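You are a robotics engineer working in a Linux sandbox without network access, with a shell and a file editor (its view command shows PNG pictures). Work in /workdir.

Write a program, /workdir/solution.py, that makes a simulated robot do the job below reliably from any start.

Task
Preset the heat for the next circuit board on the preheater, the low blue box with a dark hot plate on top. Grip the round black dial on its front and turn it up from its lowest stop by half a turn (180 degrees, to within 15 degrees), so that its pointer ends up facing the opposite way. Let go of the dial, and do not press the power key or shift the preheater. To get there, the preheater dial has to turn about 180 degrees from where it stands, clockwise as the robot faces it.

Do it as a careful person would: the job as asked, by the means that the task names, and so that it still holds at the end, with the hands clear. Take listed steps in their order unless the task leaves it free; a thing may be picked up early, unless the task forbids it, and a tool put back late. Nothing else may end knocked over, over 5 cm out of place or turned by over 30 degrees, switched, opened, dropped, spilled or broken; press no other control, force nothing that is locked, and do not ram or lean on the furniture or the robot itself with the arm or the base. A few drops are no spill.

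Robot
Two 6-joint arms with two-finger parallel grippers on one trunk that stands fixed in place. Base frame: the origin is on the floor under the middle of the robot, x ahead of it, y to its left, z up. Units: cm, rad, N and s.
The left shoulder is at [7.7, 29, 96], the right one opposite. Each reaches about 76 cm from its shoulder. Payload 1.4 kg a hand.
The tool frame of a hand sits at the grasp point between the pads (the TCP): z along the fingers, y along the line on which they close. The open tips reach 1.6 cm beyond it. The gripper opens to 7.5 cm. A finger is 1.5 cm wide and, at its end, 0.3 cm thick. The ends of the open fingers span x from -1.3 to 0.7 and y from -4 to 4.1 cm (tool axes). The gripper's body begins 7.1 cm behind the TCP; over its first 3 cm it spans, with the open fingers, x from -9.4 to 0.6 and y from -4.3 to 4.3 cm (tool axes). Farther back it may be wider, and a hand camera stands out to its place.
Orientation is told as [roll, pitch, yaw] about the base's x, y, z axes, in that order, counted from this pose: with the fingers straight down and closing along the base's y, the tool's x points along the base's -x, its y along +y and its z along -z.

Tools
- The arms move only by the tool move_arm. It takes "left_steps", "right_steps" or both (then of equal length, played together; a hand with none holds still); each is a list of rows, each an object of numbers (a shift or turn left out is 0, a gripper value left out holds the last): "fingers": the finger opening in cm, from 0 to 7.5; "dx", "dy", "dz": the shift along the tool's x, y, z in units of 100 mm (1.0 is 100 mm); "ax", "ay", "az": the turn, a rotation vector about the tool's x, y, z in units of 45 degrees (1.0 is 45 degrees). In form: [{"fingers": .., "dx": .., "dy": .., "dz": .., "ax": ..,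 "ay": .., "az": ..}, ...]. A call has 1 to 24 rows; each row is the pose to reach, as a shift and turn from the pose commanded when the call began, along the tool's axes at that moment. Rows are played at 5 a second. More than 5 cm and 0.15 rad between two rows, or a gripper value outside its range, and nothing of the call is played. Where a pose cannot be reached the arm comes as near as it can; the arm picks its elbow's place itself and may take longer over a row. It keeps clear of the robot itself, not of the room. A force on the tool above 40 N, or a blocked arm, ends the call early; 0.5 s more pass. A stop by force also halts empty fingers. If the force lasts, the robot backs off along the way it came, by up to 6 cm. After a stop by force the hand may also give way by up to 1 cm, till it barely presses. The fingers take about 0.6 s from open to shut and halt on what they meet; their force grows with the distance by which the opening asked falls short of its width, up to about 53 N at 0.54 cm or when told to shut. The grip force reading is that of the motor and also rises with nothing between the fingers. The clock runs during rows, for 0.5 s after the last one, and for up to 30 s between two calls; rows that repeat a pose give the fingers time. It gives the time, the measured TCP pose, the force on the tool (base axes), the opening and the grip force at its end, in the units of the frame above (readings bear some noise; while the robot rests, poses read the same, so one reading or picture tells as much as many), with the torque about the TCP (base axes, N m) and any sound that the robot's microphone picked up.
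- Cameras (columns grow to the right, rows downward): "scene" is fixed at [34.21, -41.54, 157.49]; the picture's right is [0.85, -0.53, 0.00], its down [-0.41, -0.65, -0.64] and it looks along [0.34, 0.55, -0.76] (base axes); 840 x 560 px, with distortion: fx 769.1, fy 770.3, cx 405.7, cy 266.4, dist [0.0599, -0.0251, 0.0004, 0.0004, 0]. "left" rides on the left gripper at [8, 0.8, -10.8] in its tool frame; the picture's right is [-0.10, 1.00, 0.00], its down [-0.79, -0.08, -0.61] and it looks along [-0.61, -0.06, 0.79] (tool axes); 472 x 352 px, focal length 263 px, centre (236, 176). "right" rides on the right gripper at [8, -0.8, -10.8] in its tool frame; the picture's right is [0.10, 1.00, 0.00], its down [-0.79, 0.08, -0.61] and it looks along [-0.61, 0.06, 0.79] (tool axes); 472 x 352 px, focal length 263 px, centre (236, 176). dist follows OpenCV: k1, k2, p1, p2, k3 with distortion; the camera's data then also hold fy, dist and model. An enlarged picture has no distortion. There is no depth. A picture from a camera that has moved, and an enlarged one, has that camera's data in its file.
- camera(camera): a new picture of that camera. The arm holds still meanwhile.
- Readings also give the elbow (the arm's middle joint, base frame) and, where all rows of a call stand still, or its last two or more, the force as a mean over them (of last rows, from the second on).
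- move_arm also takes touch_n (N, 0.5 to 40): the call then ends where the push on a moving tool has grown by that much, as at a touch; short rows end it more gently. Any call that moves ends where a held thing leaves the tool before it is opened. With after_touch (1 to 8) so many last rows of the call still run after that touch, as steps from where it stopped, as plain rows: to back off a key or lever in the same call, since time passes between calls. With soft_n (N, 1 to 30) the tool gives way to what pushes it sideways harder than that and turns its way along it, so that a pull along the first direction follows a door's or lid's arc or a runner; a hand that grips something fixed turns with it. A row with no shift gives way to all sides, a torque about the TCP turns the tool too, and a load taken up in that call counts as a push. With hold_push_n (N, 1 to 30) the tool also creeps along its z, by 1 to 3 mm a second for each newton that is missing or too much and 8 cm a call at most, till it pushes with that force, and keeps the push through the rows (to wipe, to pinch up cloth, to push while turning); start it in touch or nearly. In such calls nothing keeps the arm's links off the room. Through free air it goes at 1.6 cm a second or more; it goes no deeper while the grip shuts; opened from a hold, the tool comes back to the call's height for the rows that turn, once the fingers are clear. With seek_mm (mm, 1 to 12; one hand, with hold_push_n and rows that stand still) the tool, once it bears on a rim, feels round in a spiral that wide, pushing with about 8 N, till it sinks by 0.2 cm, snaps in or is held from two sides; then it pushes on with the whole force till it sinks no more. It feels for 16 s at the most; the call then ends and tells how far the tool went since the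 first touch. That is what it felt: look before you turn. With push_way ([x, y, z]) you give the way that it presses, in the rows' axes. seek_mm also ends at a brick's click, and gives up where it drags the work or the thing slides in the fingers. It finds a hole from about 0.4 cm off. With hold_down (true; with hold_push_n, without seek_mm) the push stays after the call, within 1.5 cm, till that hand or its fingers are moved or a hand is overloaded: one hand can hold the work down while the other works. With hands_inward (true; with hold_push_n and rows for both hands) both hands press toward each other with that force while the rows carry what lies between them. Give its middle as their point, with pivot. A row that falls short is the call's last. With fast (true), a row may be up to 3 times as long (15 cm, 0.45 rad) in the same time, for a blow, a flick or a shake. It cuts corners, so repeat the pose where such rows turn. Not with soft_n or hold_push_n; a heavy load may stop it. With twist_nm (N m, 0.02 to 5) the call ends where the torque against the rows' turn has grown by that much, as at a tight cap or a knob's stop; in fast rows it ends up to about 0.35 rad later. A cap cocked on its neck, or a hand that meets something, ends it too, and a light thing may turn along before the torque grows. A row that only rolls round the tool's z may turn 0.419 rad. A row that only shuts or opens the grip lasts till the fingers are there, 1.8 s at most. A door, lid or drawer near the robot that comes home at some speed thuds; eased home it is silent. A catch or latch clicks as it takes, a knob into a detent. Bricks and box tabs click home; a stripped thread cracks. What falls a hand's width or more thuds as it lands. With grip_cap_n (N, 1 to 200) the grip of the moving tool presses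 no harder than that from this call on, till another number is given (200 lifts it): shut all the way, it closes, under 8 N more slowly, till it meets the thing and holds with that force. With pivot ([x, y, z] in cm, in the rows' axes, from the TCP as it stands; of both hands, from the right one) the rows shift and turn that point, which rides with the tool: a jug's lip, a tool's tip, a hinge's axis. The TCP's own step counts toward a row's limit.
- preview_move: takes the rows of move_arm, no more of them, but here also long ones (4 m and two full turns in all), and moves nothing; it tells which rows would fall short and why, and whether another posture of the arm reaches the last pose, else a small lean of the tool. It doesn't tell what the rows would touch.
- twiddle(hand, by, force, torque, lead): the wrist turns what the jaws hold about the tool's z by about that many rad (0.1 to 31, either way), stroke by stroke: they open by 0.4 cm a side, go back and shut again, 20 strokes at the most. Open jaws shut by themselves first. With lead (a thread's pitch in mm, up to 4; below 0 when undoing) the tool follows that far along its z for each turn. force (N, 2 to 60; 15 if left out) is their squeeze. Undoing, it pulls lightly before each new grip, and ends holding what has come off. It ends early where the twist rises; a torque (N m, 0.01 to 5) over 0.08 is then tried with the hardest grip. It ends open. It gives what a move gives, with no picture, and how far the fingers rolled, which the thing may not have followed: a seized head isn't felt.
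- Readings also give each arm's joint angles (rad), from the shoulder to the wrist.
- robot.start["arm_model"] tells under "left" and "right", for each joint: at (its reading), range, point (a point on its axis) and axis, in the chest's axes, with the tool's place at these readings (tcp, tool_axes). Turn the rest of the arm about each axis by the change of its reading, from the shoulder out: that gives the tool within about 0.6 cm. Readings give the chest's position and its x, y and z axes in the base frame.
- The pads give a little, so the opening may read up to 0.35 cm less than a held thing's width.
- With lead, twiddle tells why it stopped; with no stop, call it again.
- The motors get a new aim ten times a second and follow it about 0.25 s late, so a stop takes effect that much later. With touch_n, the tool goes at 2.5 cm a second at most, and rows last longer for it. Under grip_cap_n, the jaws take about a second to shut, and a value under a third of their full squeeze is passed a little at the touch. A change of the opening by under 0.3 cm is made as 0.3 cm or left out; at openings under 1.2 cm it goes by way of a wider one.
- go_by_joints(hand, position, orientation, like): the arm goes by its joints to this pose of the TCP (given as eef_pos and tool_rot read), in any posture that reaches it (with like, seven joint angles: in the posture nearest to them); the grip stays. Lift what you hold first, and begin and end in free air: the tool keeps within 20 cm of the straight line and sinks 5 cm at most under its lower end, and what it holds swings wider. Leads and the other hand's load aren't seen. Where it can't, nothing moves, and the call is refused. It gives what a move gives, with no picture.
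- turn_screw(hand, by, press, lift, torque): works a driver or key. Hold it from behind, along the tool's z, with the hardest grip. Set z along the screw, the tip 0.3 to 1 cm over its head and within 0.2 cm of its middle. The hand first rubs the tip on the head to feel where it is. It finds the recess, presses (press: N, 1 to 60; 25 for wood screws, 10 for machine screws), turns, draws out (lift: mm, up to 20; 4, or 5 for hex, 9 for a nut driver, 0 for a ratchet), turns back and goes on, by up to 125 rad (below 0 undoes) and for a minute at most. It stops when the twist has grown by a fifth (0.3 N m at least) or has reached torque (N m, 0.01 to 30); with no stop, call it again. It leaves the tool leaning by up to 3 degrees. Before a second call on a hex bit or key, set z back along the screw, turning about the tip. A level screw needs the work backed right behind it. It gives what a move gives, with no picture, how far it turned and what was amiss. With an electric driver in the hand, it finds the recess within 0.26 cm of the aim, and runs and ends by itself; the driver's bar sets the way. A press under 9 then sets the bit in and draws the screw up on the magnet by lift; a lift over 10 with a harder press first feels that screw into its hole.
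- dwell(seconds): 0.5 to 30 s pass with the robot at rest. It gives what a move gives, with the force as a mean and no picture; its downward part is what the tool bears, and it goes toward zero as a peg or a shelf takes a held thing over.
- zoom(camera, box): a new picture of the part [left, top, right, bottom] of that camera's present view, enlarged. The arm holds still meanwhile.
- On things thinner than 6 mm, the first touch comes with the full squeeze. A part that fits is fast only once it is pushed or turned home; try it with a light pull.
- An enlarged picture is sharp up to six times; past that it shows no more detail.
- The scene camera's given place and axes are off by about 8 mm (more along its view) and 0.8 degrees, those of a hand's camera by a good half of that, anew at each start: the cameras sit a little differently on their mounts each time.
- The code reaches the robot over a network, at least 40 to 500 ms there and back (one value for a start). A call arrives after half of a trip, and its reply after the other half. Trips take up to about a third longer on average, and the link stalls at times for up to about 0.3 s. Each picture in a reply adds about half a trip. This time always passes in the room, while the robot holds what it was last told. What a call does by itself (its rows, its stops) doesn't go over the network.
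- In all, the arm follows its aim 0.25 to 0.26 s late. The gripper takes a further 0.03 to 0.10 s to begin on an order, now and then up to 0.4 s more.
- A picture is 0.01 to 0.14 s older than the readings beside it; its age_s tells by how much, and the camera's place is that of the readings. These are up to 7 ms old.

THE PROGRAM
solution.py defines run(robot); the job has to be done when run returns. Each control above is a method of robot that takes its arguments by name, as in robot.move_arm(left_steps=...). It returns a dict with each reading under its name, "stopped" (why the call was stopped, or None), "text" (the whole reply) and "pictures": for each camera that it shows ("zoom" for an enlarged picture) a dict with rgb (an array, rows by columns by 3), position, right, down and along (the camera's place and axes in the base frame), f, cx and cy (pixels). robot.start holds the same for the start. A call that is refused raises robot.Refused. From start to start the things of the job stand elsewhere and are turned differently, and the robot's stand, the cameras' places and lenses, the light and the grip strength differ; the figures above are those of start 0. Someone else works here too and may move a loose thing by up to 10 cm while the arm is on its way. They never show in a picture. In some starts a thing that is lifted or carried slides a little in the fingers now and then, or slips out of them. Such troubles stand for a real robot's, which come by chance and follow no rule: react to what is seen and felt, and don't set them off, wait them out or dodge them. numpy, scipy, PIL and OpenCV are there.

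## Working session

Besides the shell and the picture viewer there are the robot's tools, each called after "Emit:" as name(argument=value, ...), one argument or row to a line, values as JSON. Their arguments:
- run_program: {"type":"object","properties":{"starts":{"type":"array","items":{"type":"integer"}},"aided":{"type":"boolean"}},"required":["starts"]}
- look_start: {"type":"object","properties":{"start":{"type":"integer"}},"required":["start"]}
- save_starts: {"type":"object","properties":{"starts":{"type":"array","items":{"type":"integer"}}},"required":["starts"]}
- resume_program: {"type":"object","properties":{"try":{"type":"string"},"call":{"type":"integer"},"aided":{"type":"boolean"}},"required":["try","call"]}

Start 0 reads:
t: 0.0
left_eef_pos: [30.71, 12.78, 101.12]
left_tool_rot: [-0.012, -0.002, -0.004]
left_wrist_force: [0.3, 0.3, -0.1]
left_torque: [0.02, 0.03, 0.01]
left_gripper_width: 7.51
left_grasp_force: 0.2
left_joint angles: [0.531, 0.255, 0.0, 1.412, 1.466, 1.562, 0.527]
left_elbow: [13.51, 25.61, 121.51]
right_eef_pos: [30.29, -13.87, 101.04]
right_tool_rot: [0.005, 0.0, -0.001]
right_wrist_force: [1.0, 0.0, -0.1]
right_torque: [0.0, -0.01, 0.0]
right_gripper_width: 7.51
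right_grasp_force: 0.0
right_joint angles: [0.51, 0.223, 0.0, 1.456, 1.461, 1.566, 0.511]
right_elbow: [12.9, -26.19, 121.7]
chest position: [-0.0, 0.0, 96.0]
chest axes: [[1.0, -0.0002, 0.0], [0.0002, 1.0, 0.0], [0.0, 0.0, 1.0]]
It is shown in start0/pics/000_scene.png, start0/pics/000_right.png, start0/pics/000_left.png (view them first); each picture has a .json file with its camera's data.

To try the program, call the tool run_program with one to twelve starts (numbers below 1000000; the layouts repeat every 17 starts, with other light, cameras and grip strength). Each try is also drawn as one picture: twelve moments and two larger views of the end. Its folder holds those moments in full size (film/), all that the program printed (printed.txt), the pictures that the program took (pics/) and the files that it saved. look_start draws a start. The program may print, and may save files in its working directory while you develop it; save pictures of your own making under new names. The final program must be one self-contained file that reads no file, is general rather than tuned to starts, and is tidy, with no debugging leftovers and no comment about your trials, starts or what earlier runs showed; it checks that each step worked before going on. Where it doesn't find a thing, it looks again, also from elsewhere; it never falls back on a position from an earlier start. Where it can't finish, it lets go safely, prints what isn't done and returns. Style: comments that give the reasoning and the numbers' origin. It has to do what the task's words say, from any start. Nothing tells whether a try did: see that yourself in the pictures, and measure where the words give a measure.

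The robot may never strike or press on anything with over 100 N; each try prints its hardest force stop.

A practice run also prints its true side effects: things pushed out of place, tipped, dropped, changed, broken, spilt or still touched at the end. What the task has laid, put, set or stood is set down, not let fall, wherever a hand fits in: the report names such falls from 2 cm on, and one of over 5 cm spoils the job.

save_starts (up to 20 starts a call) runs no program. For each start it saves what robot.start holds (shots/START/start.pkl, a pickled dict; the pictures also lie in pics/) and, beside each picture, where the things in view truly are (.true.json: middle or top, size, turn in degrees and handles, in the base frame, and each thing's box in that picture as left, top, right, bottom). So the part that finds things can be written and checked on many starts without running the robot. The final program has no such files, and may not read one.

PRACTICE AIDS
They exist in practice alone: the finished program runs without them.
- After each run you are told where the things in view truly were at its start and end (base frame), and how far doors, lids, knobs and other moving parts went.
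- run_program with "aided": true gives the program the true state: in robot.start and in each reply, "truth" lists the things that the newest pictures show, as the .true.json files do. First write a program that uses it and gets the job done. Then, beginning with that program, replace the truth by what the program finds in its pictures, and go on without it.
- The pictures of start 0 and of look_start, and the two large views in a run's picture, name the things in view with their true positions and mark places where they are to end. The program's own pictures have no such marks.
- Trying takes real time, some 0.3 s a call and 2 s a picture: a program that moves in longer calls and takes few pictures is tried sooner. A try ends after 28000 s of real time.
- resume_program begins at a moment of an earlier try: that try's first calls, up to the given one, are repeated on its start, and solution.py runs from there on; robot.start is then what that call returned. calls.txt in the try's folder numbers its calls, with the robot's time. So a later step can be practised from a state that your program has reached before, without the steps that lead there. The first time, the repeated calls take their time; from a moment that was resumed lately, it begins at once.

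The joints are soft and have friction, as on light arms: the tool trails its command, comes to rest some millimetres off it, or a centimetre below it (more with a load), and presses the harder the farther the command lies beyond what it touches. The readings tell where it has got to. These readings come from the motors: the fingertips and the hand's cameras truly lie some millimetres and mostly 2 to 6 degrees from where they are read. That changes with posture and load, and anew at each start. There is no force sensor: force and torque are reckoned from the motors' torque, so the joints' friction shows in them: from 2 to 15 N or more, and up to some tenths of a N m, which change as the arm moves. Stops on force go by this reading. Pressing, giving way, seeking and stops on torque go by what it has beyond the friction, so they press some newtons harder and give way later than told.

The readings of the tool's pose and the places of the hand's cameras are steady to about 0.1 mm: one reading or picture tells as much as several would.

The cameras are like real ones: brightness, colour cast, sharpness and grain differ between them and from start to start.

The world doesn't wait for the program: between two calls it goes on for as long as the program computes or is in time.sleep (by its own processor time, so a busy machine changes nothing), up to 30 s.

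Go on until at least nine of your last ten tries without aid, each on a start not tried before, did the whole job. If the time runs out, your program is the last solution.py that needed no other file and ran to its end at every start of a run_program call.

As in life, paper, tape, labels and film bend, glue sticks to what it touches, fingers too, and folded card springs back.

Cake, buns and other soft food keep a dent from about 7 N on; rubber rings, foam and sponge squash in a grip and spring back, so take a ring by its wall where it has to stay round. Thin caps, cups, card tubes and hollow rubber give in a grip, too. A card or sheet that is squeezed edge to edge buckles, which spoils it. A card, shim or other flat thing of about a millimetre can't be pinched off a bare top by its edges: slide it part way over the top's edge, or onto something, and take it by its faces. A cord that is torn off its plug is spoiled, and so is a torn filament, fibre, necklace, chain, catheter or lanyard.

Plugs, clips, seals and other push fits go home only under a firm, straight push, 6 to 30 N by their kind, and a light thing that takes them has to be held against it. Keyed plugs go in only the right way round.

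```bash
cd /workdir; ls -laR . | head -50; cat start0/pics/*.json
```

```text
.:
total 16
drwxr-xr-x  4 agent agent 4096 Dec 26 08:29 .
drwxr-xr-x 22 root  root  4096 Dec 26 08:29 ..
drwxr-xr-x  2 agent agent 4096 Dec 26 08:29 pics
drwxr-xr-x  3 agent agent 4096 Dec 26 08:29 start0

./pics:
total 8
drwxr-xr-x 2 agent agent 4096 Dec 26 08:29 .
drwxr-xr-x 4 agent agent 4096 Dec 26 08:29 ..

./start0:
total 12
drwxr-xr-x 3 agent agent 4096 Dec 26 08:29 .
drwxr-xr-x 4 agent agent 4096 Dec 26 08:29 ..
drwxr-xr-x 2 agent agent 4096 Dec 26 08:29 pics

./start0/pics:
total 948
drwxr-xr-x 2 agent agent   4096 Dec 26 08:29 .
drwxr-xr-x 3 agent agent   4096 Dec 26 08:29 ..
-rw-r--r-- 1 agent agent    198 Jan  1  1970 000_left.json
-rw-r--r-- 1 agent agent 211366 Jan  1  1970 000_left.png
-rw-r--r-- 1 agent agent    197 Jan  1  1970 000_right.json
-rw-r--r-- 1 agent agent 180285 Jan  1  1970 000_right.png
-rw-r--r-- 1 agent agent    273 Jan  1  1970 000_scene.json
-rw-r--r-- 1 agent agent 549556 Jan  1  1970 000_scene.png
{"position": [22.72, 13.69, 111.91], "right": [0.1008, 0.9949, -0.0105], "down": [0.7853, -0.0731, 0.6148], "along": [0.6108, -0.0702, -0.7886], "f": 263.4, "cx": 236.0, "cy": 176.0, "age_s": 0.043}{"position": [22.23, -14.66, 111.74], "right": [-0.0953, 0.9955, 0.0065], "down": [0.7871, 0.0713, 0.6127], "along": [0.6094, 0.0635, -0.7903], "f": 263.4, "cx": 236.0, "cy": 176.0, "age_s": 0.022}{"position": [34.21, -41.54, 157.49], "right": [0.8476, -0.5307, 0.0], "down": [-0.4058, -0.648, -0.6446], "along": [0.3421, 0.5463, -0.7646], "f": 769.1, "cx": 405.7, "cy": 266.4, "fy": 770.3, "dist": [0.0599, -0.0251, 0.0004, 0.0004, 0], "model": "radial", "age_s": 0.06}
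```

View /workdir/start0/pics/000_scene.png

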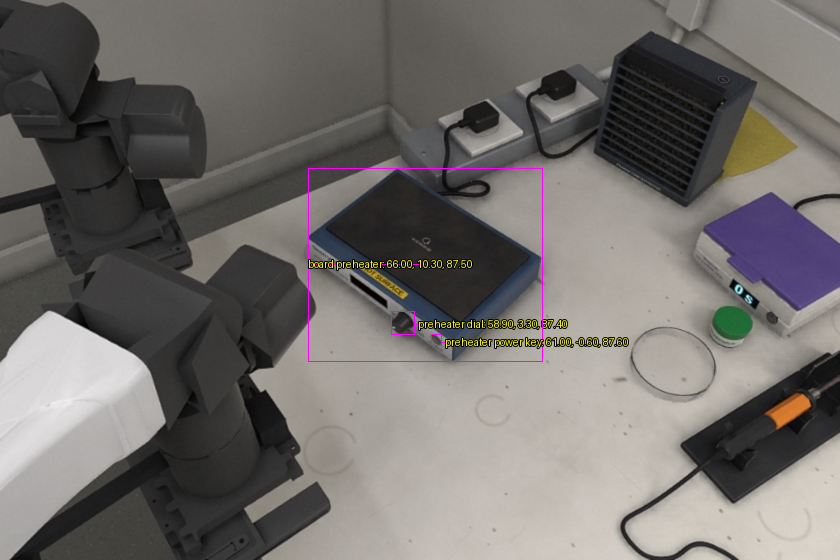

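View /workdir/start0/pics/000_right.png

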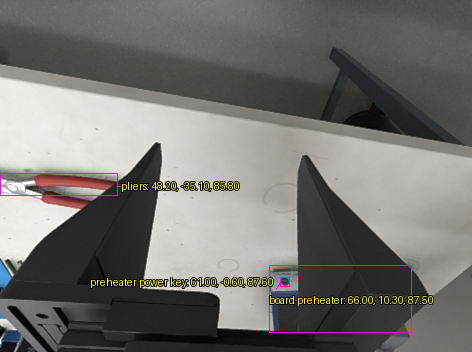

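View /workdir/start0/pics/000_left.png

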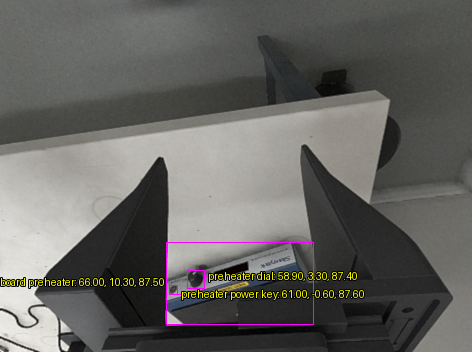

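Emit:
save_starts(
  starts=[0,1,2,3,4,5,6,7,8,9,10,11,12,13,14,15,16],
)

```text
shots/0: start.pkl, pics/000_scene.true.json, pics/000_right.true.json, pics/000_left.true.json
shots/1: start.pkl, pics/000_scene.true.json, pics/000_right.true.json, pics/000_left.true.json
shots/2: start.pkl, pics/000_scene.true.json, pics/000_right.true.json, pics/000_left.true.json
shots/3: start.pkl, pics/000_scene.true.json, pics/000_right.true.json, pics/000_left.true.json
shots/4: start.pkl, pics/000_scene.true.json, pics/000_right.true.json, pics/000_left.true.json
shots/5: start.pkl, pics/000_scene.true.json, pics/000_right.true.json, pics/000_left.true.json
shots/6: start.pkl, pics/000_scene.true.json, pics/000_right.true.json, pics/000_left.true.json
shots/7: start.pkl, pics/000_scene.true.json, pics/000_right.true.json, pics/000_left.true.json
shots/8: start.pkl, pics/000_scene.true.json, pics/000_right.true.json, pics/000_left.true.json
shots/9: start.pkl, pics/000_scene.true.json, pics/000_right.true.json, pics/000_left.true.json
shots/10: start.pkl, pics/000_scene.true.json, pics/000_right.true.json, pics/000_left.true.json
shots/11: start.pkl, pics/000_scene.true.json, pics/000_right.true.json, pics/000_left.true.json
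shots/12: start.pkl, pics/000_scene.true.json, pics/000_right.true.json, pics/000_left.true.json
shots/13: start.pkl, pics/000_scene.true.json, pics/000_right.true.json, pics/000_left.true.json
shots/14: start.pkl, pics/000_scene.true.json, pics/000_right.true.json, pics/000_left.true.json
shots/15: start.pkl, pics/000_scene.true.json, pics/000_right.true.json, pics/000_left.true.json
shots/16: start.pkl, pics/000_scene.true.json, pics/000_right.true.json, pics/000_left.true.json
```

```bash
cd /workdir; ls -R shots/0; cat shots/0/pics/000_scene.true.json; python3 -c "
import pickle
d=pickle.load(open('shots/0/start.pkl','rb'))
for k,v in d.items():
    if k=='pictures':
        for c,p in v.items(): print(c,{a:(b if a!='rgb' else b.shape) for a,b in p.items()})
    else: print(k,repr(v))
"; nproc; python3 -c "import cv2,scipy,numpy;print(cv2.__version__,scipy.__version__,numpy.__version__)"; pip list 2>/dev/null
```

```text
shots/0:
pics
start.pkl

shots/0/pics:
000_left.json
000_left.png
000_left.true.json
000_right.json
000_right.png
000_right.true.json
000_scene.json
000_scene.png
000_scene.true.json
{"time_s": 0.0, "things": [{"name": "preheater dial", "centre": [58.9, 3.3, 87.4], "handles": [[58.7, 3.3, 87.4]], "moves": "turns", "axis": [0.96, 0.29, 0.0], "pivot": [59.7, 3.6, 87.4], "now": 0.0, "shut_open": [0.0, 240.0], "box": [391, 311, 414, 334]}, {"name": "board preheater", "centre": [66.0, 10.3, 87.5], "size": [23.0, 16.0, 5.0], "yaw": -73.0, "tilt": 0, "foot_top_z": [85.0, 90.0], "box": [308, 168, 542, 361]}, {"name": "pliers", "centre": [48.2, -35.1, 85.8], "size": [17.3, 4.0, 1.6], "yaw": -90.0, "tilt": 1, "foot_top_z": [84.8, 86.7], "handles": [[49.0, -31.1, 85.7]]}, {"name": "preheater power key", "centre": [61.0, -0.6, 87.6], "handles": [[60.9, -0.7, 87.6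]], "moves": "slides", "axis": [0.96, 0.29, 0.0], "now": -0.0, "shut_open": [0.0, 0.2], "box": [431, 334, 441, 345]}]}stopped None
text 't: 0.0\nleft_eef_pos: [30.71, 12.78, 101.12]\nleft_tool_rot: [-0.012, -0.002, -0.004]\nleft_wrist_force: [0.3, 0.3, -0.1]\nleft_torque: [0.02, 0.03, 0.01]\nleft_gripper_width: 7.51\nleft_grasp_force: 0.2\nleft_joint angles: [0.531, 0.255, 0.0, 1.412, 1.466, 1.562, 0.527]\nleft_elbow: [13.51, 25.61, 121.51]\nright_eef_pos: [30.29, -13.87, 101.04]\nright_tool_rot: [0.005, 0.0, -0.001]\nright_wrist_force: [1.0, 0.0, -0.1]\nright_torque: [0.0, -0.01, 0.0]\nright_gripper_width: 7.51\nright_grasp_force: 0.0\nright_joint angles: [0.51, 0.223, 0.0, 1.456, 1.461, 1.566, 0.511]\nright_elbow: [12.9, -26.19, 121.7]\nchest position: [-0.0, 0.0, 96.0]\nchest axes: [[1.0, -0.0002, 0.0], [0.0002, 1.0, 0.0], [0.0, 0.0, 1.0]]'
t 0.0
left_eef_pos [30.71, 12.78, 101.12]
left_tool_rot [-0.012, -0.002, -0.004]
left_wrist_force [0.3, 0.3, -0.1]
left_torque [0.02, 0.03, 0.01]
left_gripper_width 7.51
left_grasp_force 0.2
left_joint angles [0.531, 0.255, 0.0, 1.412, 1.466, 1.562, 0.527]
left_elbow [13.51, 25.61, 121.51]
right_eef_pos [30.29, -13.87, 101.04]
right_tool_rot [0.005, 0.0, -0.001]
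right_wrist_force [1.0, 0.0, -0.1]
right_torque [0.0, -0.01, 0.0]
right_gripper_width 7.51
right_grasp_force 0.0
right_joint angles [0.51, 0.223, 0.0, 1.456, 1.461, 1.566, 0.511]
right_elbow [12.9, -26.19, 121.7]
chest position [-0.0, 0.0, 96.0]
chest axes [[1.0, -0.0002, 0.0], [0.0002, 1.0, 0.0], [0.0, 0.0, 1.0]]
scene {'position': array([ 34.21, -41.54, 157.49]), 'right': array([ 0.8476, -0.5307,  0.    ]), 'down': array([-0.4058, -0.648 , -0.6446]), 'along': array([ 0.3421,  0.5463, -0.7646]), 'f': 769.1, 'cx': 405.7, 'cy': 266.4, 'fy': 770.3, 'dist': array([ 0.0599, -0.0251,  0.0004,  0.0004,  0.    ]), 'model': 'radial', 'age_s': 0.06, 'rgb': (560, 840, 3)}
right {'position': array([ 22.23, -14.66, 111.74]), 'right': array([-0.0953,  0.9955,  0.0065]), 'down': array([0.7871, 0.0713, 0.6127]), 'along': array([ 0.6094,  0.0635, -0.7903]), 'f': 263.4, 'cx': 236.0, 'cy': 176.0, 'age_s': 0.022, 'rgb': (352, 472, 3)}
left {'position': array([ 22.72,  13.69, 111.91]), 'right': array([ 0.1008,  0.9949, -0.0105]), 'down': array([ 0.7853, -0.0731,  0.6148]), 'along': array([ 0.6108, -0.0702, -0.7886]), 'f': 263.4, 'cx': 236.0, 'cy': 176.0, 'age_s': 0.043, 'rgb': (352, 472, 3)}
arm_model {'left': {'at': [0.52971, 0.25552, 0.0, 1.41215, 1.46625, 1.56207, 0.52691], 'range': [[-2.58309, 3.01942], [-1.53589, 2.05949], [0.0, 0.0], [0.03491, 3.05433], [-1.53589, 1.53589], [0.03491, 3.10669], [-2.05949, 2.05949]], 'point': [[6.0, 30.0, -4.09], [7.72, 28.99, 0.0], [7.72, 28.99, 0.0], [13.48, 25.61, 25.54], [35.03, 13.0, 29.14], [38.49, 10.98, 21.77], [35.09, 12.93, 18.21]], 'axis': [[0.0, 0.0, -1.0], [0.5053, 0.8629, 0.0], [0.0, 0.0, 0.0], [0.5053, 0.8629, 0.0], [0.5053, 0.8629, 0.0], [0.8629, -0.5053, 0.0077], [-0.0022, 0.0115, 0.9999]], 'slides': [False, False, False, False, False,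 False, False], 'tcp': [30.71, 12.79, 5.1], 'tool_axes': [[-1.0, 0.0029, -0.0022], [0.003, 0.9999, -0.0115], [0.0022, -0.0115, -0.9999]]}, 'right': {'at': [0.50981, 0.22375, 0.0, 1.45473, 1.45997, 1.56591, 0.51103], 'range': [[-2.58309, 3.01942], [-1.53589, 2.05949], [0.0, 0.0], [0.03491, 3.05433], [-1.53589, 1.53589], [0.03491, 3.10669], [-2.05949, 2.05949]], 'point': [[6.0, -30.0, -4.09], [7.74, -29.02, 0.0], [7.74, -29.02, 0.0], [12.86, -26.16, 25.74], [34.68, -13.96, 29.07], [38.15, -12.02, 21.68], [34.7, -13.93, 18.14]], 'axis': [[0.0, 0.0, 1.0], [-0.488, 0.8728, 0.0], [0.0, 0.0, 0.0], [-0.488, 0.8728, 0.0], [-0.488, 0.8728, 0.0], [-0.8728, -0.488, -0.003], [0.0002, 0.0058, -1.0]], 'slides': [False, False, False, False, False, False, False], 'tcp': [30.3, -13.85, 5.04], 'tool_axes': [[-1.0, 0.0012, -0.0002], [0.0012, 1.0, 0.0058], [0.0002, 0.0058, -1.0]]}}
2
4.12.0 1.16.1 2.3.5
```

```bash
cd /workdir; python3 -c "
import pickle,json,numpy as np,cv2
ims=[]
for s in range(17):
    d=pickle.load(open(f'shots/{s}/start.pkl','rb'))
    im=d['pictures']['scene']['rgb'].copy()
    cv2.putText(im,str(s),(10,40),0,1.3,(255,0,0),3)
    ims.append(im)
ims.append(np.zeros_like(ims[0]))
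for k in range(3):
    g=np.vstack([np.hstack(ims[k*6+i*2:k*6+i*2+2]) for i in range(3)])
    cv2.imwrite(f'/tmp/m{k}.png',g[...,::-1])
"
```

```text
(no output)
```

View /tmp/m0.png

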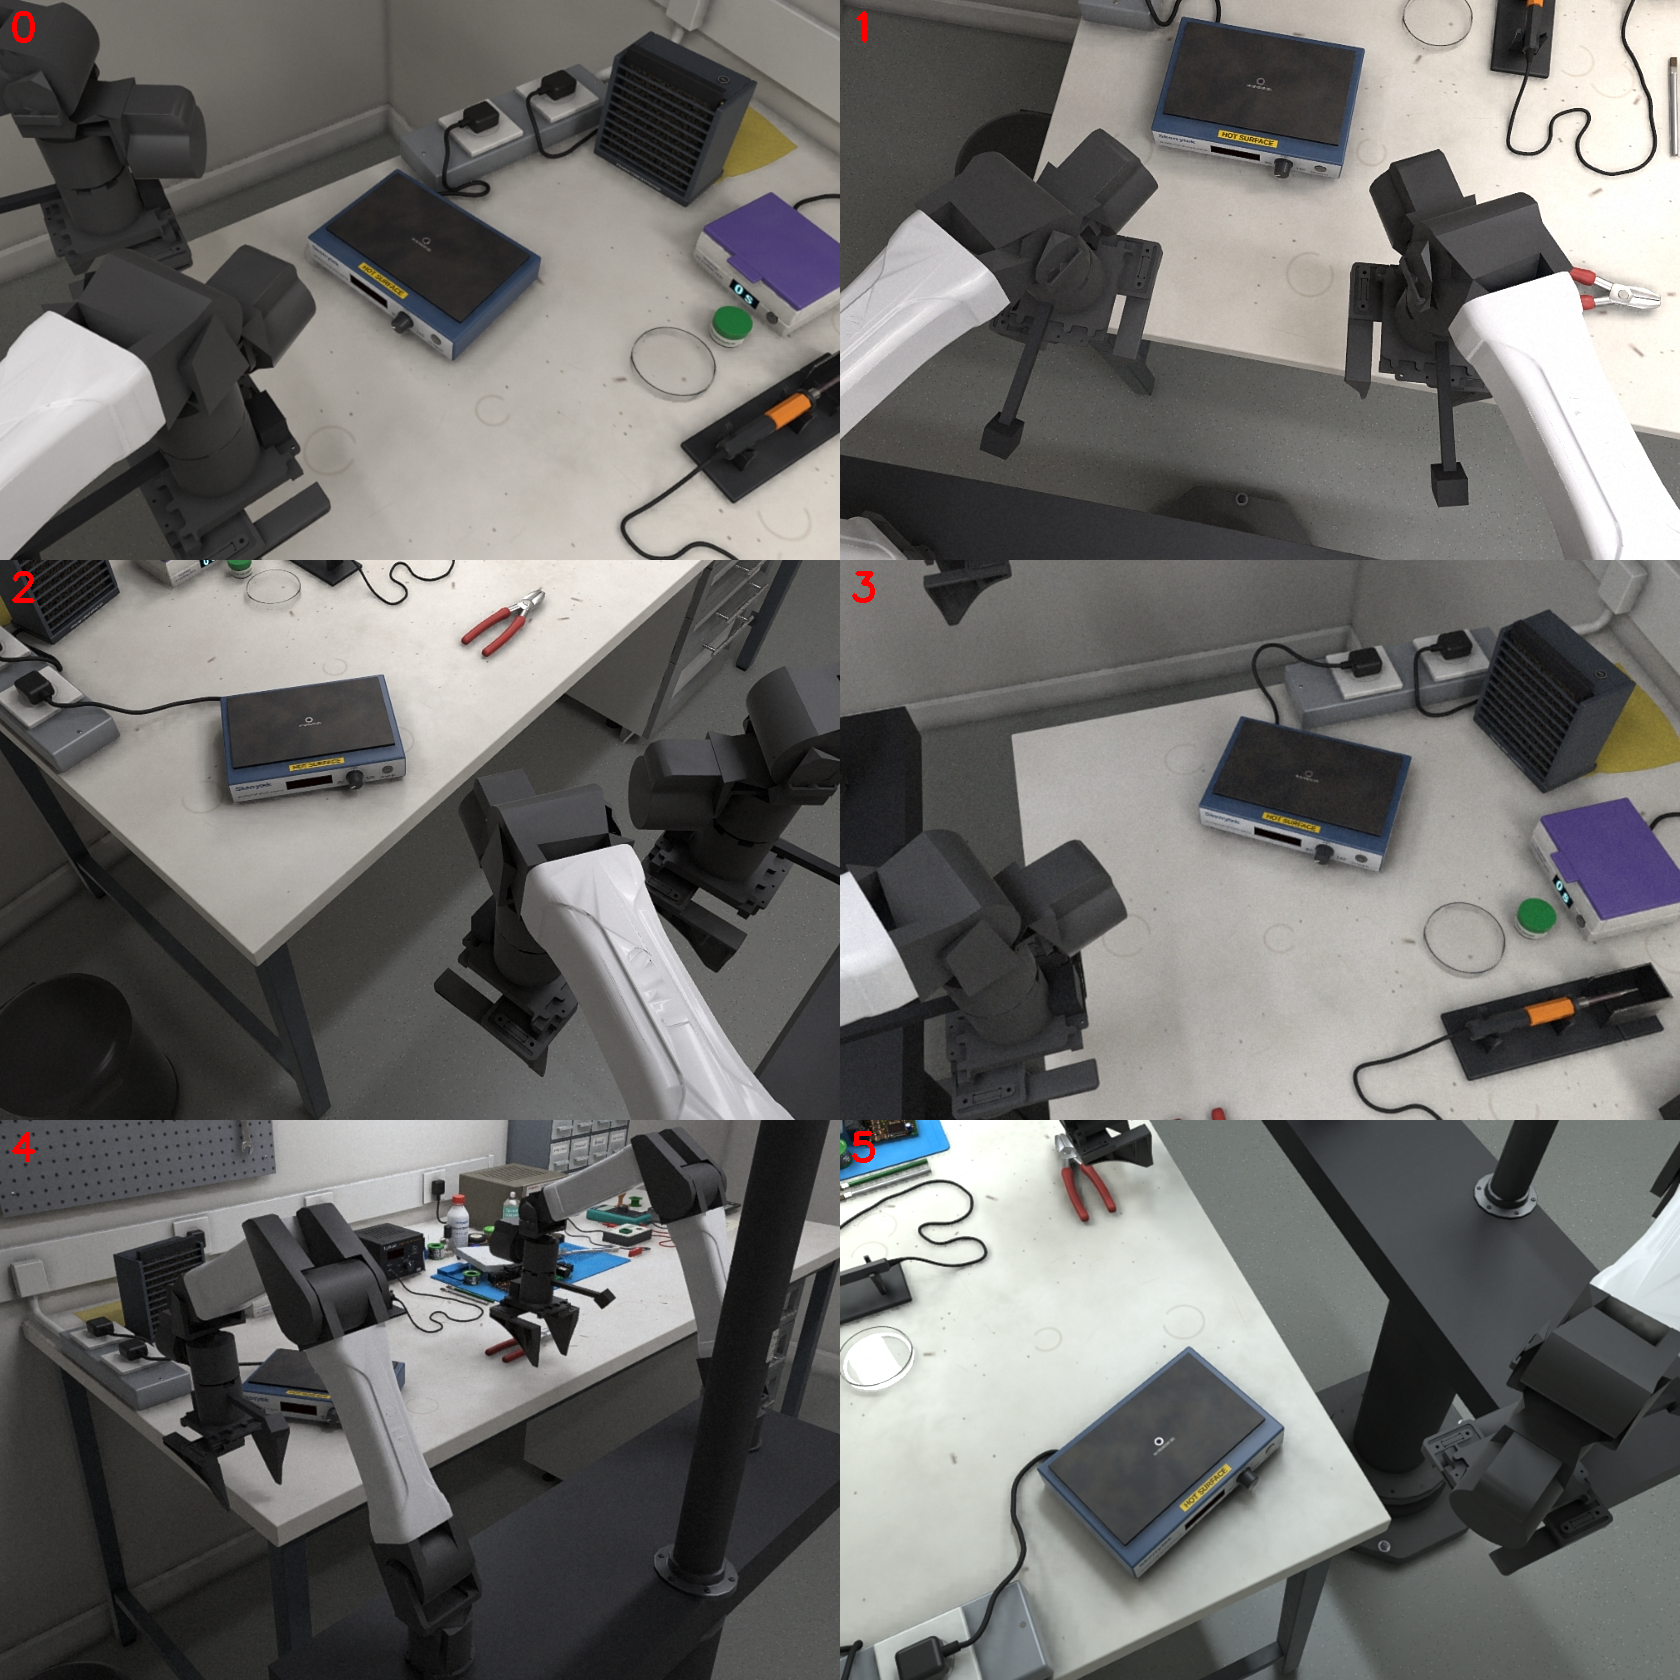

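View /tmp/m1.png

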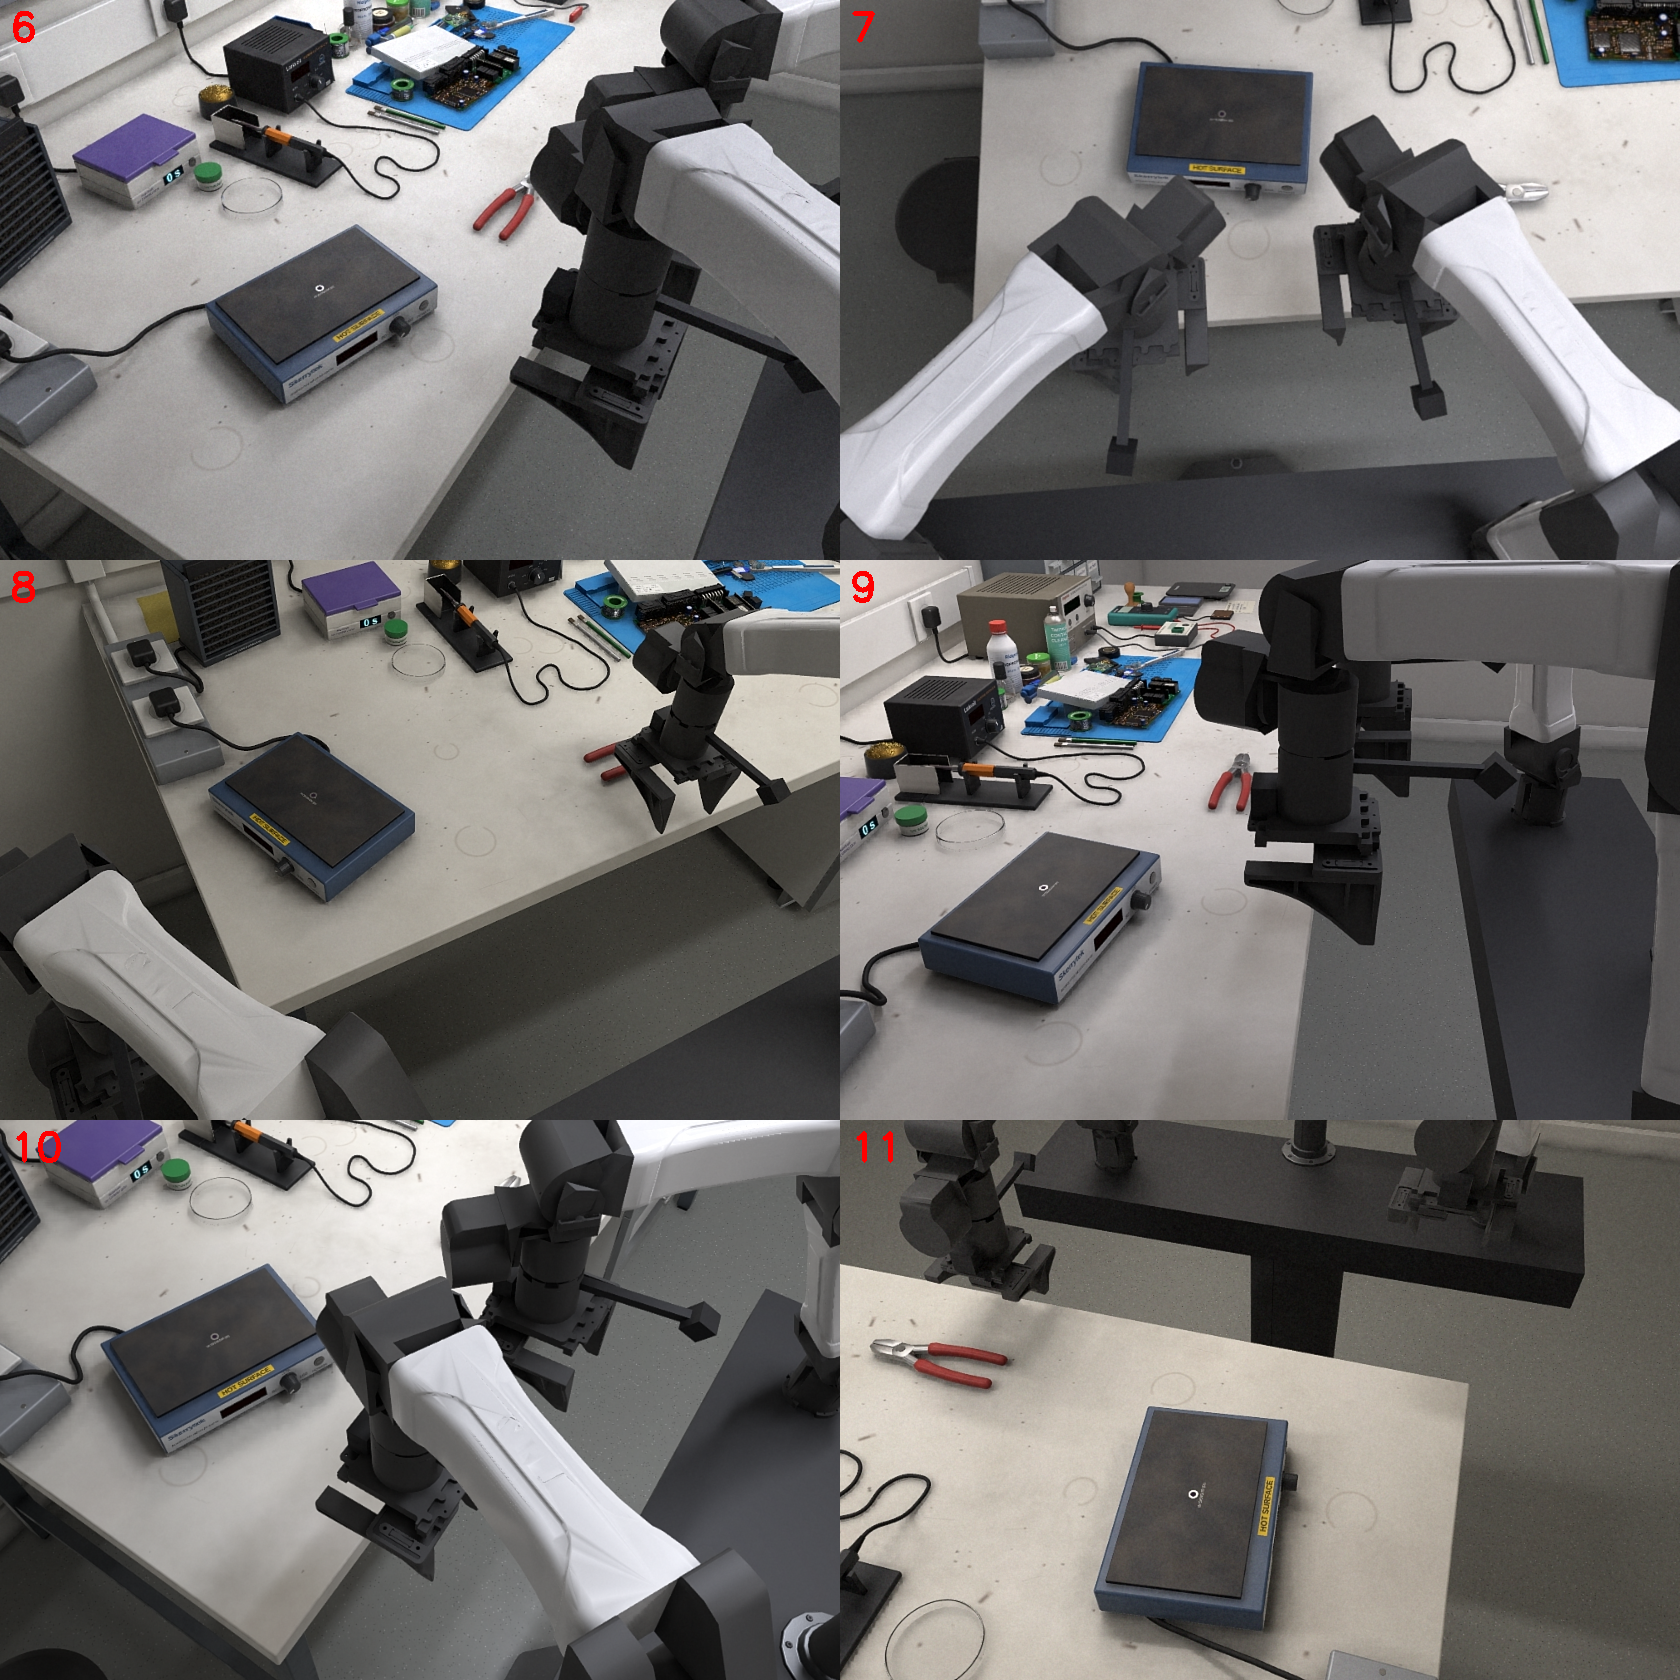

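View /tmp/m2.png

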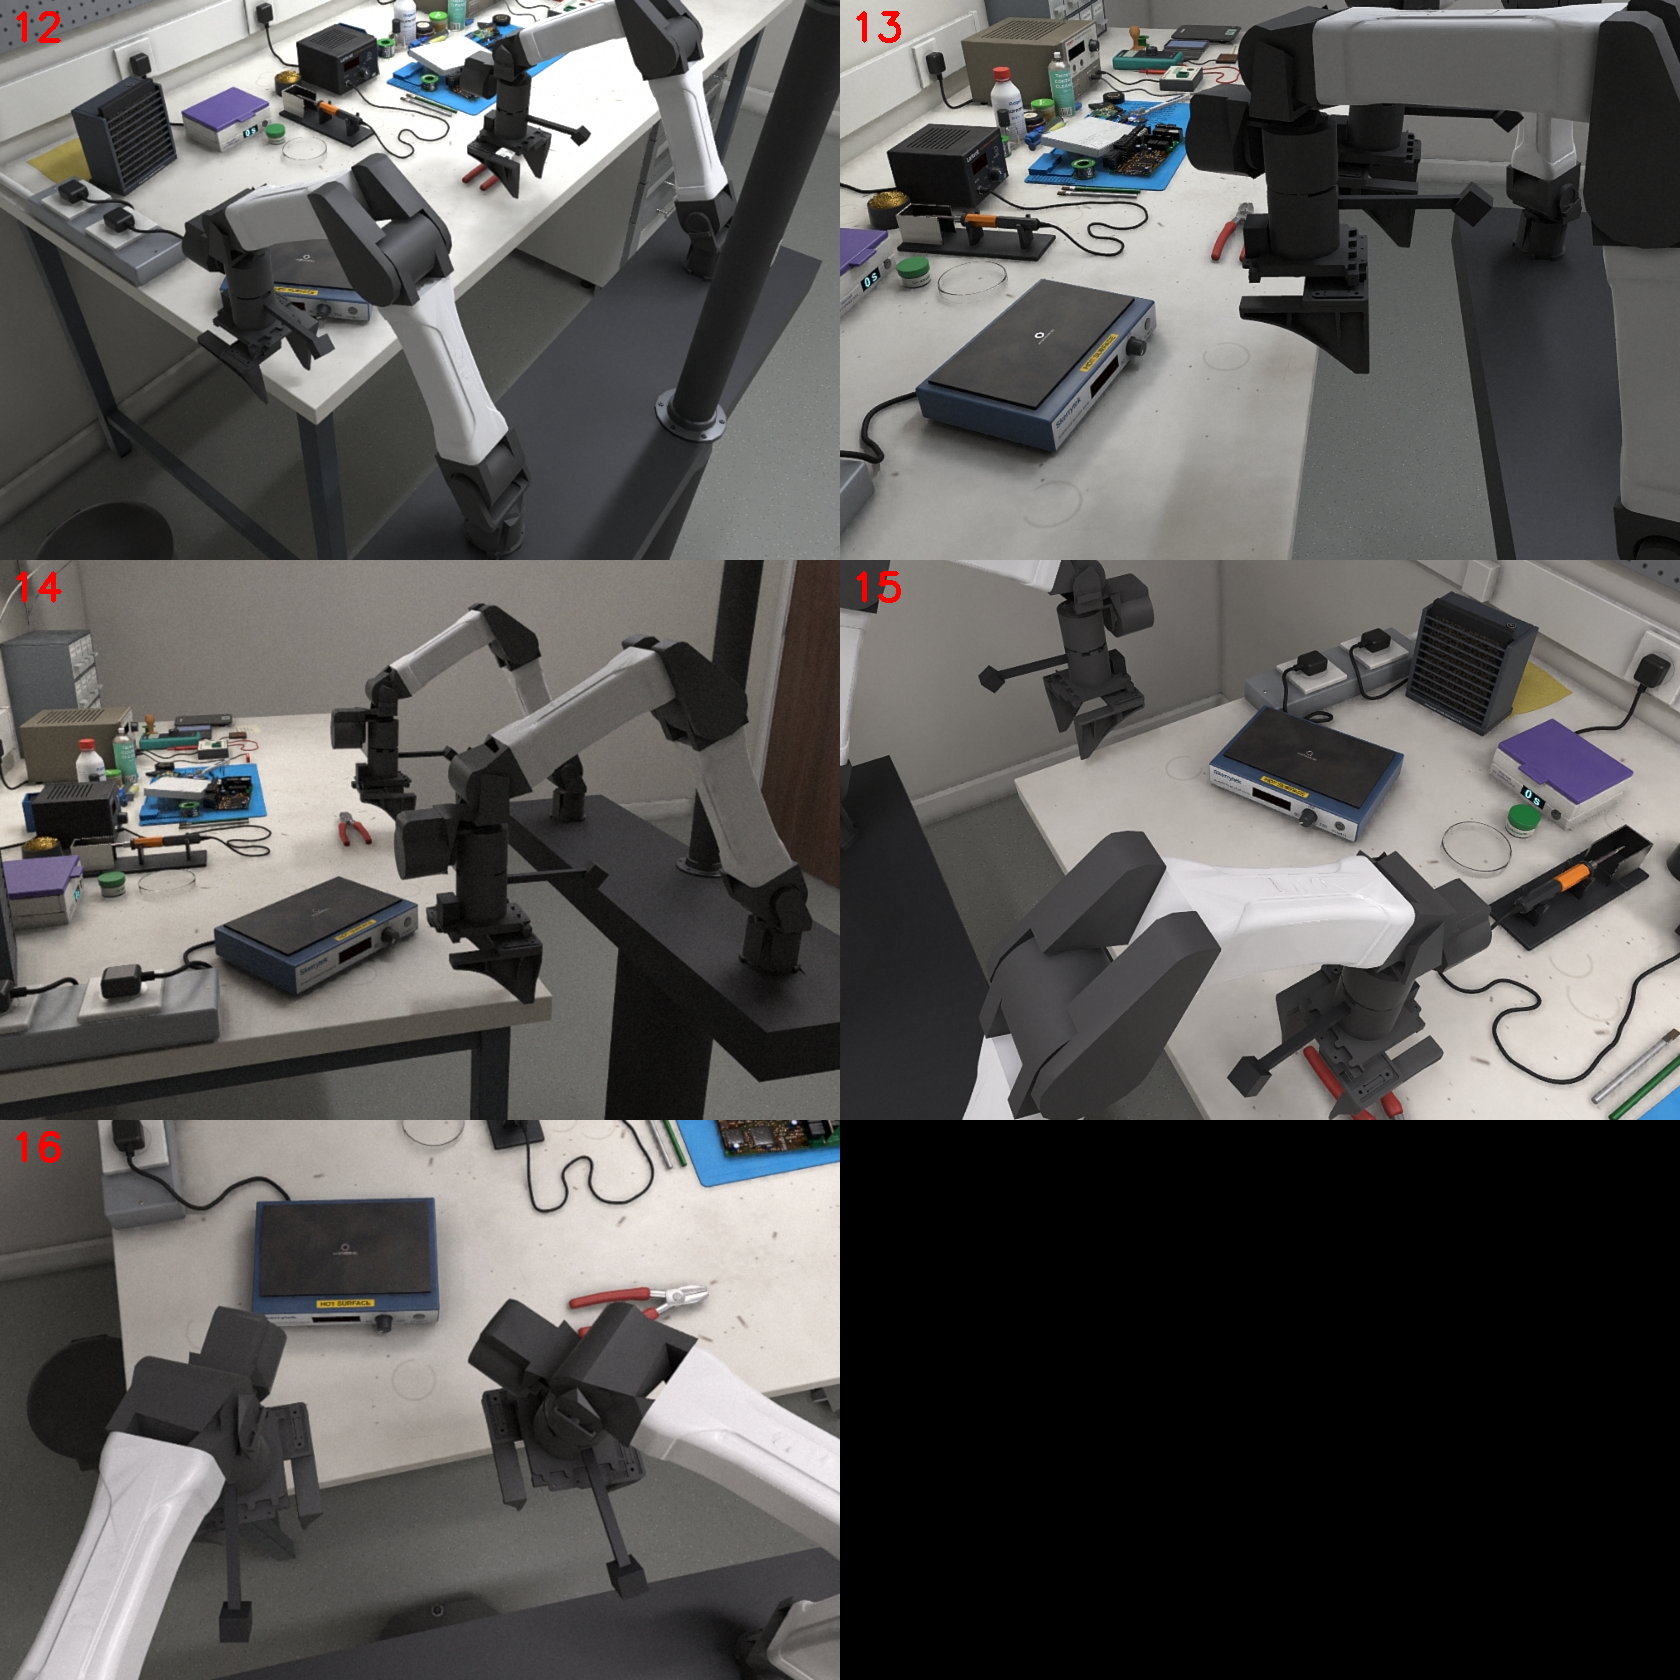

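```bash
cd /workdir; python3 -c "
import pickle,json,numpy as np,cv2
for s in range(17):
    d=pickle.load(open(f'shots/{s}/start.pkl','rb'))
    T={}
    for c in ['scene','left','right']:
        for t in json.load(open(f'shots/{s}/pics/000_{c}.true.json'))['things']: T[t['name']]=t
    p=T['board preheater'];di=T['preheater dial'];k=T.get('preheater power key')
    print(s,p['centre'],p['size'],p['yaw'],'dial',di['centre'],di['pivot'],di['axis'],di['now'],di['shut_open'],'key',k and k['centre'],[ (n,t['centre']) for n,t in T.items() if 'preheater' not in n])
    print('    ',d['pictures']['scene']['position'],d['pictures']['scene']['along'],d['pictures']['scene']['f'],d['left_eef_pos'],d['right_eef_pos'],d['chest position'])
"
```

```text
0 [66.0, 10.3, 87.5] [23.0, 16.0, 5.0] -73.0 dial [58.9, 3.3, 87.4] [59.7, 3.6, 87.4] [0.96, 0.29, 0.0] 0.0 [0.0, 240.0] key [61.0, -0.6, 87.6] [('pliers', [48.2, -35.1, 85.8])]
     [ 34.21 -41.54 157.49] [ 0.3421  0.5463 -0.7646] 769.1 [30.71, 12.78, 101.12] [30.29, -13.87, 101.04] [-0.0, 0.0, 96.0]
1 [65.9, 4.7, 87.5] [23.0, 16.0, 5.0] -91.0 dial [57.0, 0.3, 87.4] [57.8, 0.3, 87.4] [1.0, -0.02, 0.0] 0.0 [0.0, 240.0] key [57.8, -4.1, 87.6] [('pliers', [48.2, -35.1, 85.8])]
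     [ 17.49  -2.73 169.31] [ 0.3165  0.0588 -0.9468] 769.1 [29.44, 15.46, 100.97] [30.46, -14.54, 101.36] [-0.01, -0.01, 96.01]
2 [82.8, -6.4, 87.5] [23.0, 16.0, 5.0] -126.0 dial [72.9, -4.9, 87.4] [73.6, -5.4, 87.4] [0.81, -0.59, 0.0] 0.0 [0.0, 240.0] key None []
     [ 24.88  37.36 163.95] [ 0.3974 -0.4352 -0.8078] 769.1 [31.73, 9.98, 101.14] [25.88, -8.4, 101.04] [0.01, -0.02, 96.0]
3 [65.8, 13.1, 87.5] [23.0, 16.0, 5.0] -33.0 dial [64.8, 3.2, 87.4] [65.3, 3.9, 87.4] [0.55, 0.84, 0.0] 0.0 [0.0, 240.0] key None [('pliers', [43.2, -30.1, 85.8]), ('iron cord', [67.6, -30.4, 85.6])]
     [ 44.44 -43.88 162.91] [ 0.1439  0.5718 -0.8077] 769.1 [27.22, 44.82, 100.79] [28.32, -17.56, 101.03] [0.0, 0.01, 95.98]
4 [57.5, 5.3, 87.5] [23.0, 16.0, 5.0] -147.0 dial [48.8, 10.2, 87.4] [49.3, 9.5, 87.4] [0.55, -0.84, 0.0] 0.0 [0.0, 240.0] key None [('pliers', [48.2, -35.1, 85.8]), ('iron cord', [72.6, -35.4, 85.6]), ('flux brush', [74.8, -45.2, 85.4]), ('lacquer brush', [74.8, -47.2, 85.4]), ('soldering iron', [85.1, -26.5, 89.1])]
     [-33.64  70.36 144.22] [ 0.6636 -0.5948 -0.4537] 769.1 [39.92, 30.1, 88.58] [39.7, -30.2, 88.46] [-0.01, 0.0, 96.0]
5 [55.3, 17.9, 87.5] [23.0, 16.0, 5.0] -160.0 dial [48.0, 24.7, 87.4] [48.3, 23.8, 87.4] [0.34, -0.94, 0.0] 0.0 [0.0, 240.0] key [44.1, 22.3, 87.6] [('pliers', [48.2, -30.1, 85.8]), ('iron cord', [72.6, -30.4, 85.6]), ('flux brush', [74.8, -40.2, 85.4]), ('lacquer brush', [74.8, -42.2, 85.4]), ('small solder reel', [79.5, -46.5, 86.6]), ('control board', [71.5, -58.1, 86.9]), ('soldering iron', [85.1, -21.5, 89.1])]
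     [ 63.61  56.5  166.31] [-0.2272 -0.4629 -0.8568] 769.1 [27.59, 42.67, 101.02] [39.77, -30.2, 88.32] [0.01, -0.0, 96.0]
6 [63.6, 3.3, 87.5] [23.0, 16.0, 5.0] -107.0 dial [53.8, 1.4, 87.4] [54.6, 1.2, 87.4] [0.96, -0.29, 0.0] 0.0 [0.0, 240.0] key [53.4, -3.0, 87.6] [('pliers', [53.2, -30.1, 85.8])]
     [ 19.37  54.29 153.15] [ 0.4048 -0.6191 -0.6729] 769.1 [24.18, 12.41, 103.41] [25.84, -8.99, 101.03] [0.0, 0.0, 96.01]
7 [60.3, -2.5, 87.5] [23.0, 16.0, 5.0] -98.0 dial [50.9, -5.8, 87.4] [51.8, -6.0, 87.4] [0.99, -0.14, 0.0] 0.0 [0.0, 240.0] key [51.2, -10.3, 87.6] [('pliers', [48.2, -35.1, 85.8])]
     [ 13.84  -3.4  171.48] [ 0.3    -0.0184 -0.9538] 730.7 [26.46, 6.31, 101.13] [28.74, -16.76, 100.99] [0.0, -0.01, 96.02]
8 [63.1, 13.0, 87.5] [23.0, 16.0, 5.0] -160.0 dial [55.7, 19.8, 87.4] [56.0, 19.0, 87.4] [0.34, -0.94, 0.0] 0.0 [0.0, 240.0] key [51.9, 17.5, 87.6] [('pliers', [53.2, -35.1, 85.8]), ('iron cord', [77.6, -35.4, 85.6]), ('flux brush', [79.8, -45.2, 85.4]), ('lacquer brush', [79.8, -47.2, 85.4])]
     [ -3.78  32.26 162.33] [ 0.5759 -0.3009 -0.7601] 769.1 [26.07, 39.2, 100.92] [39.67, -30.05, 88.38] [0.01, -0.01, 95.97]
9 [63.7, 2.2, 87.5] [23.0, 16.0, 5.0] -102.0 dial [54.1, -0.5, 87.4] [54.9, -0.6, 87.4] [0.98, -0.21, 0.0] 0.0 [0.0, 240.0] key [54.0, -4.9, 87.6] [('pliers', [48.2, -35.1, 85.8])]
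     [ 30.6   67.91 138.58] [ 0.1237 -0.8573 -0.4997] 769.1 [29.65, 15.03, 101.06] [25.65, -9.56, 101.07] [0.01, 0.01, 96.0]
10 [67.8, 5.9, 87.5] [23.0, 16.0, 5.0] -111.0 dial [57.9, 4.7, 87.4] [58.7, 4.4, 87.4] [0.94, -0.35, 0.0] 0.0 [0.0, 240.0] key [57.2, 0.3, 87.6] [('pliers', [53.2, -35.1, 85.8])]
     [ 18.4   40.62 162.91] [ 0.316  -0.4696 -0.8244] 769.1 [29.54, 15.63, 101.05] [27.36, -4.23, 101.01] [0.02, 0.01, 95.99]
11 [67.5, 4.1, 87.5] [23.0, 16.0, 5.0] -173.0 dial [61.8, 12.3, 87.4] [61.9, 11.4, 87.4] [0.13, -0.99, 0.0] 0.0 [0.0, 240.0] key [57.6, 10.8, 87.6] [('pliers', [53.2, -35.1, 85.8]), ('iron cord', [77.6, -35.4, 85.6])]
     [109.11  21.01 155.91] [-0.6569 -0.172  -0.7341] 769.1 [31.54, 23.81, 101.02] [39.76, -30.29, 88.44] [0.01, -0.0, 96.0]
12 [53.9, 12.0, 87.5] [23.0, 16.0, 5.0] -149.0 dial [45.4, 17.3, 87.4] [45.9, 16.6, 87.4] [0.51, -0.86, 0.0] 0.0 [0.0, 240.0] key [42.1, 14.3, 87.6] [('pliers', [48.2, -35.1, 85.8]), ('iron cord', [72.6, -35.4, 85.6]), ('flux brush', [74.8, -45.2, 85.4]), ('lacquer brush', [74.8, -47.2, 85.4]), ('soldering iron', [85.1, -26.5, 89.1]), ('glass dish', [82.0, -15.5, 85.7])]
     [-16.7   73.36 166.07] [ 0.4884 -0.5957 -0.6377] 769.1 [39.74, 30.29, 88.52] [39.74, -30.3, 88.43] [-0.0, -0.02, 95.99]
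13 [64.8, 5.8, 87.5] [23.0, 16.0, 5.0] -101.0 dial [55.2, 2.9, 87.4] [56.1, 2.8, 87.4] [0.98, -0.19, 0.0] 0.0 [0.0, 240.0] key [55.3, -1.5, 87.6] [('pliers', [48.2, -30.1, 85.8])]
     [ 30.14  70.77 138.62] [ 0.1425 -0.8541 -0.5001] 769.1 [30.05, 14.85, 101.14] [26.15, -7.5, 101.04] [0.0, -0.0, 96.0]
14 [60.6, 10.3, 87.5] [23.0, 16.0, 5.0] -144.0 dial [51.7, 14.7, 87.4] [52.2, 14.0, 87.4] [0.59, -0.81, 0.0] 0.0 [0.0, 240.0] key [48.6, 11.4, 87.6] [('pliers', [48.2, -35.1, 85.8]), ('iron cord', [72.6, -35.4, 85.6]), ('flux brush', [74.8, -45.2, 85.4]), ('lacquer brush', [74.8, -47.2, 85.4]), ('soldering iron', [85.1, -26.5, 89.1])]
     [ 70.2  106.66 135.23] [-0.2219 -0.916  -0.3341] 769.1 [39.86, 29.89, 88.55] [39.41, -29.88, 88.45] [0.01, 0.01, 96.0]
15 [65.9, 7.5, 87.5] [23.0, 16.0, 5.0] -62.0 dial [60.2, -0.7, 87.4] [61.0, -0.3, 87.4] [0.88, 0.47, 0.0] 0.0 [0.0, 240.0] key [63.1, -4.2, 87.6] [('pliers', [43.2, -35.1, 85.8]), ('iron cord', [67.6, -35.4, 85.6]), ('flux brush', [69.8, -45.2, 85.4]), ('lacquer brush', [69.8, -47.2, 85.4]), ('soldering iron', [80.1, -26.5, 89.1]), ('glass dish', [77.0, -15.5, 85.7]), ('iron stand', [81.7, -26.5, 87.6])]
     [ 16.89 -51.12 153.55] [ 0.3671  0.5742 -0.7318] 696.9 [39.78, 30.13, 88.63] [39.82, -30.08, 88.51] [0.0, -0.0, 96.0]
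16 [62.0, 5.2, 87.5] [23.0, 16.0, 5.0] -100.0 dial [52.5, 2.3, 87.4] [53.3, 2.1, 87.4] [0.98, -0.18, 0.0] 0.0 [0.0, 240.0] key [52.6, -2.2, 87.6] [('pliers', [48.2, -30.1, 85.8])]
     [ 14.29   6.88 171.72] [ 0.3197 -0.0614 -0.9455] 741.1 [28.01, 18.36, 101.03] [25.4, -10.11, 101.01] [0.01, -0.01, 95.99]
```

```bash
cd /workdir; cat > solution.py <<'EOF'
import numpy as np, pickle
def run(robot):
    s=robot.start
    print(s.keys())
    T={t['name']:t for t in (s['truth']['things'] if isinstance(s['truth'],dict) and 'things' in s['truth'] else s['truth'])} if isinstance(s['truth'],list) else None
    print(s['truth'])
    p=s['pictures']['scene']
    def px(P):
        d=np.array(P)-p['position']
        z=d@p['along']
        return np.array([p['cx']+p['f']*(d@p['right'])/z,p['cy']+p['f']*(d@p['down'])/z])
    out=[]
    for P,h in ((np.array(s['left_eef_pos'])+[0,0,9],170),(np.array(s['left_eef_pos'])+[2,0,3],80)):
        u,v=px(P)
        r=robot.zoom(camera='scene',box=[max(0,int(u-h)),max(0,int(v-h)),min(840,int(u+h)),min(560,int(v+h))])
        print({k:v for k,v in r.items() if k not in('pictures',)})
        print({k:(v if k!='rgb' else v.shape) for k,v in r['pictures']['zoom'].items()})
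    if T:
        u,v=px(T['preheater dial']['centre'])
        for h in (140,40):
            r=robot.zoom(camera='scene',box=[int(u-h),int(v-h),int(u+h),int(v+h)])
    r=robot.move_arm(left_steps=[{'fingers':3.0}]*4)
    print({k:v for k,v in r.items() if k not in('pictures',)}, r['pictures'].keys())
    r=robot.zoom(camera='left',box=[118,88,354,264])
    print({k:(v if k!='rgb' else v.shape) for k,v in r['pictures']['zoom'].items()})
    r=robot.preview_move(left_steps=[{'dx':-5.0}])
    print(r)
EOF
```

```text
(no output)
```

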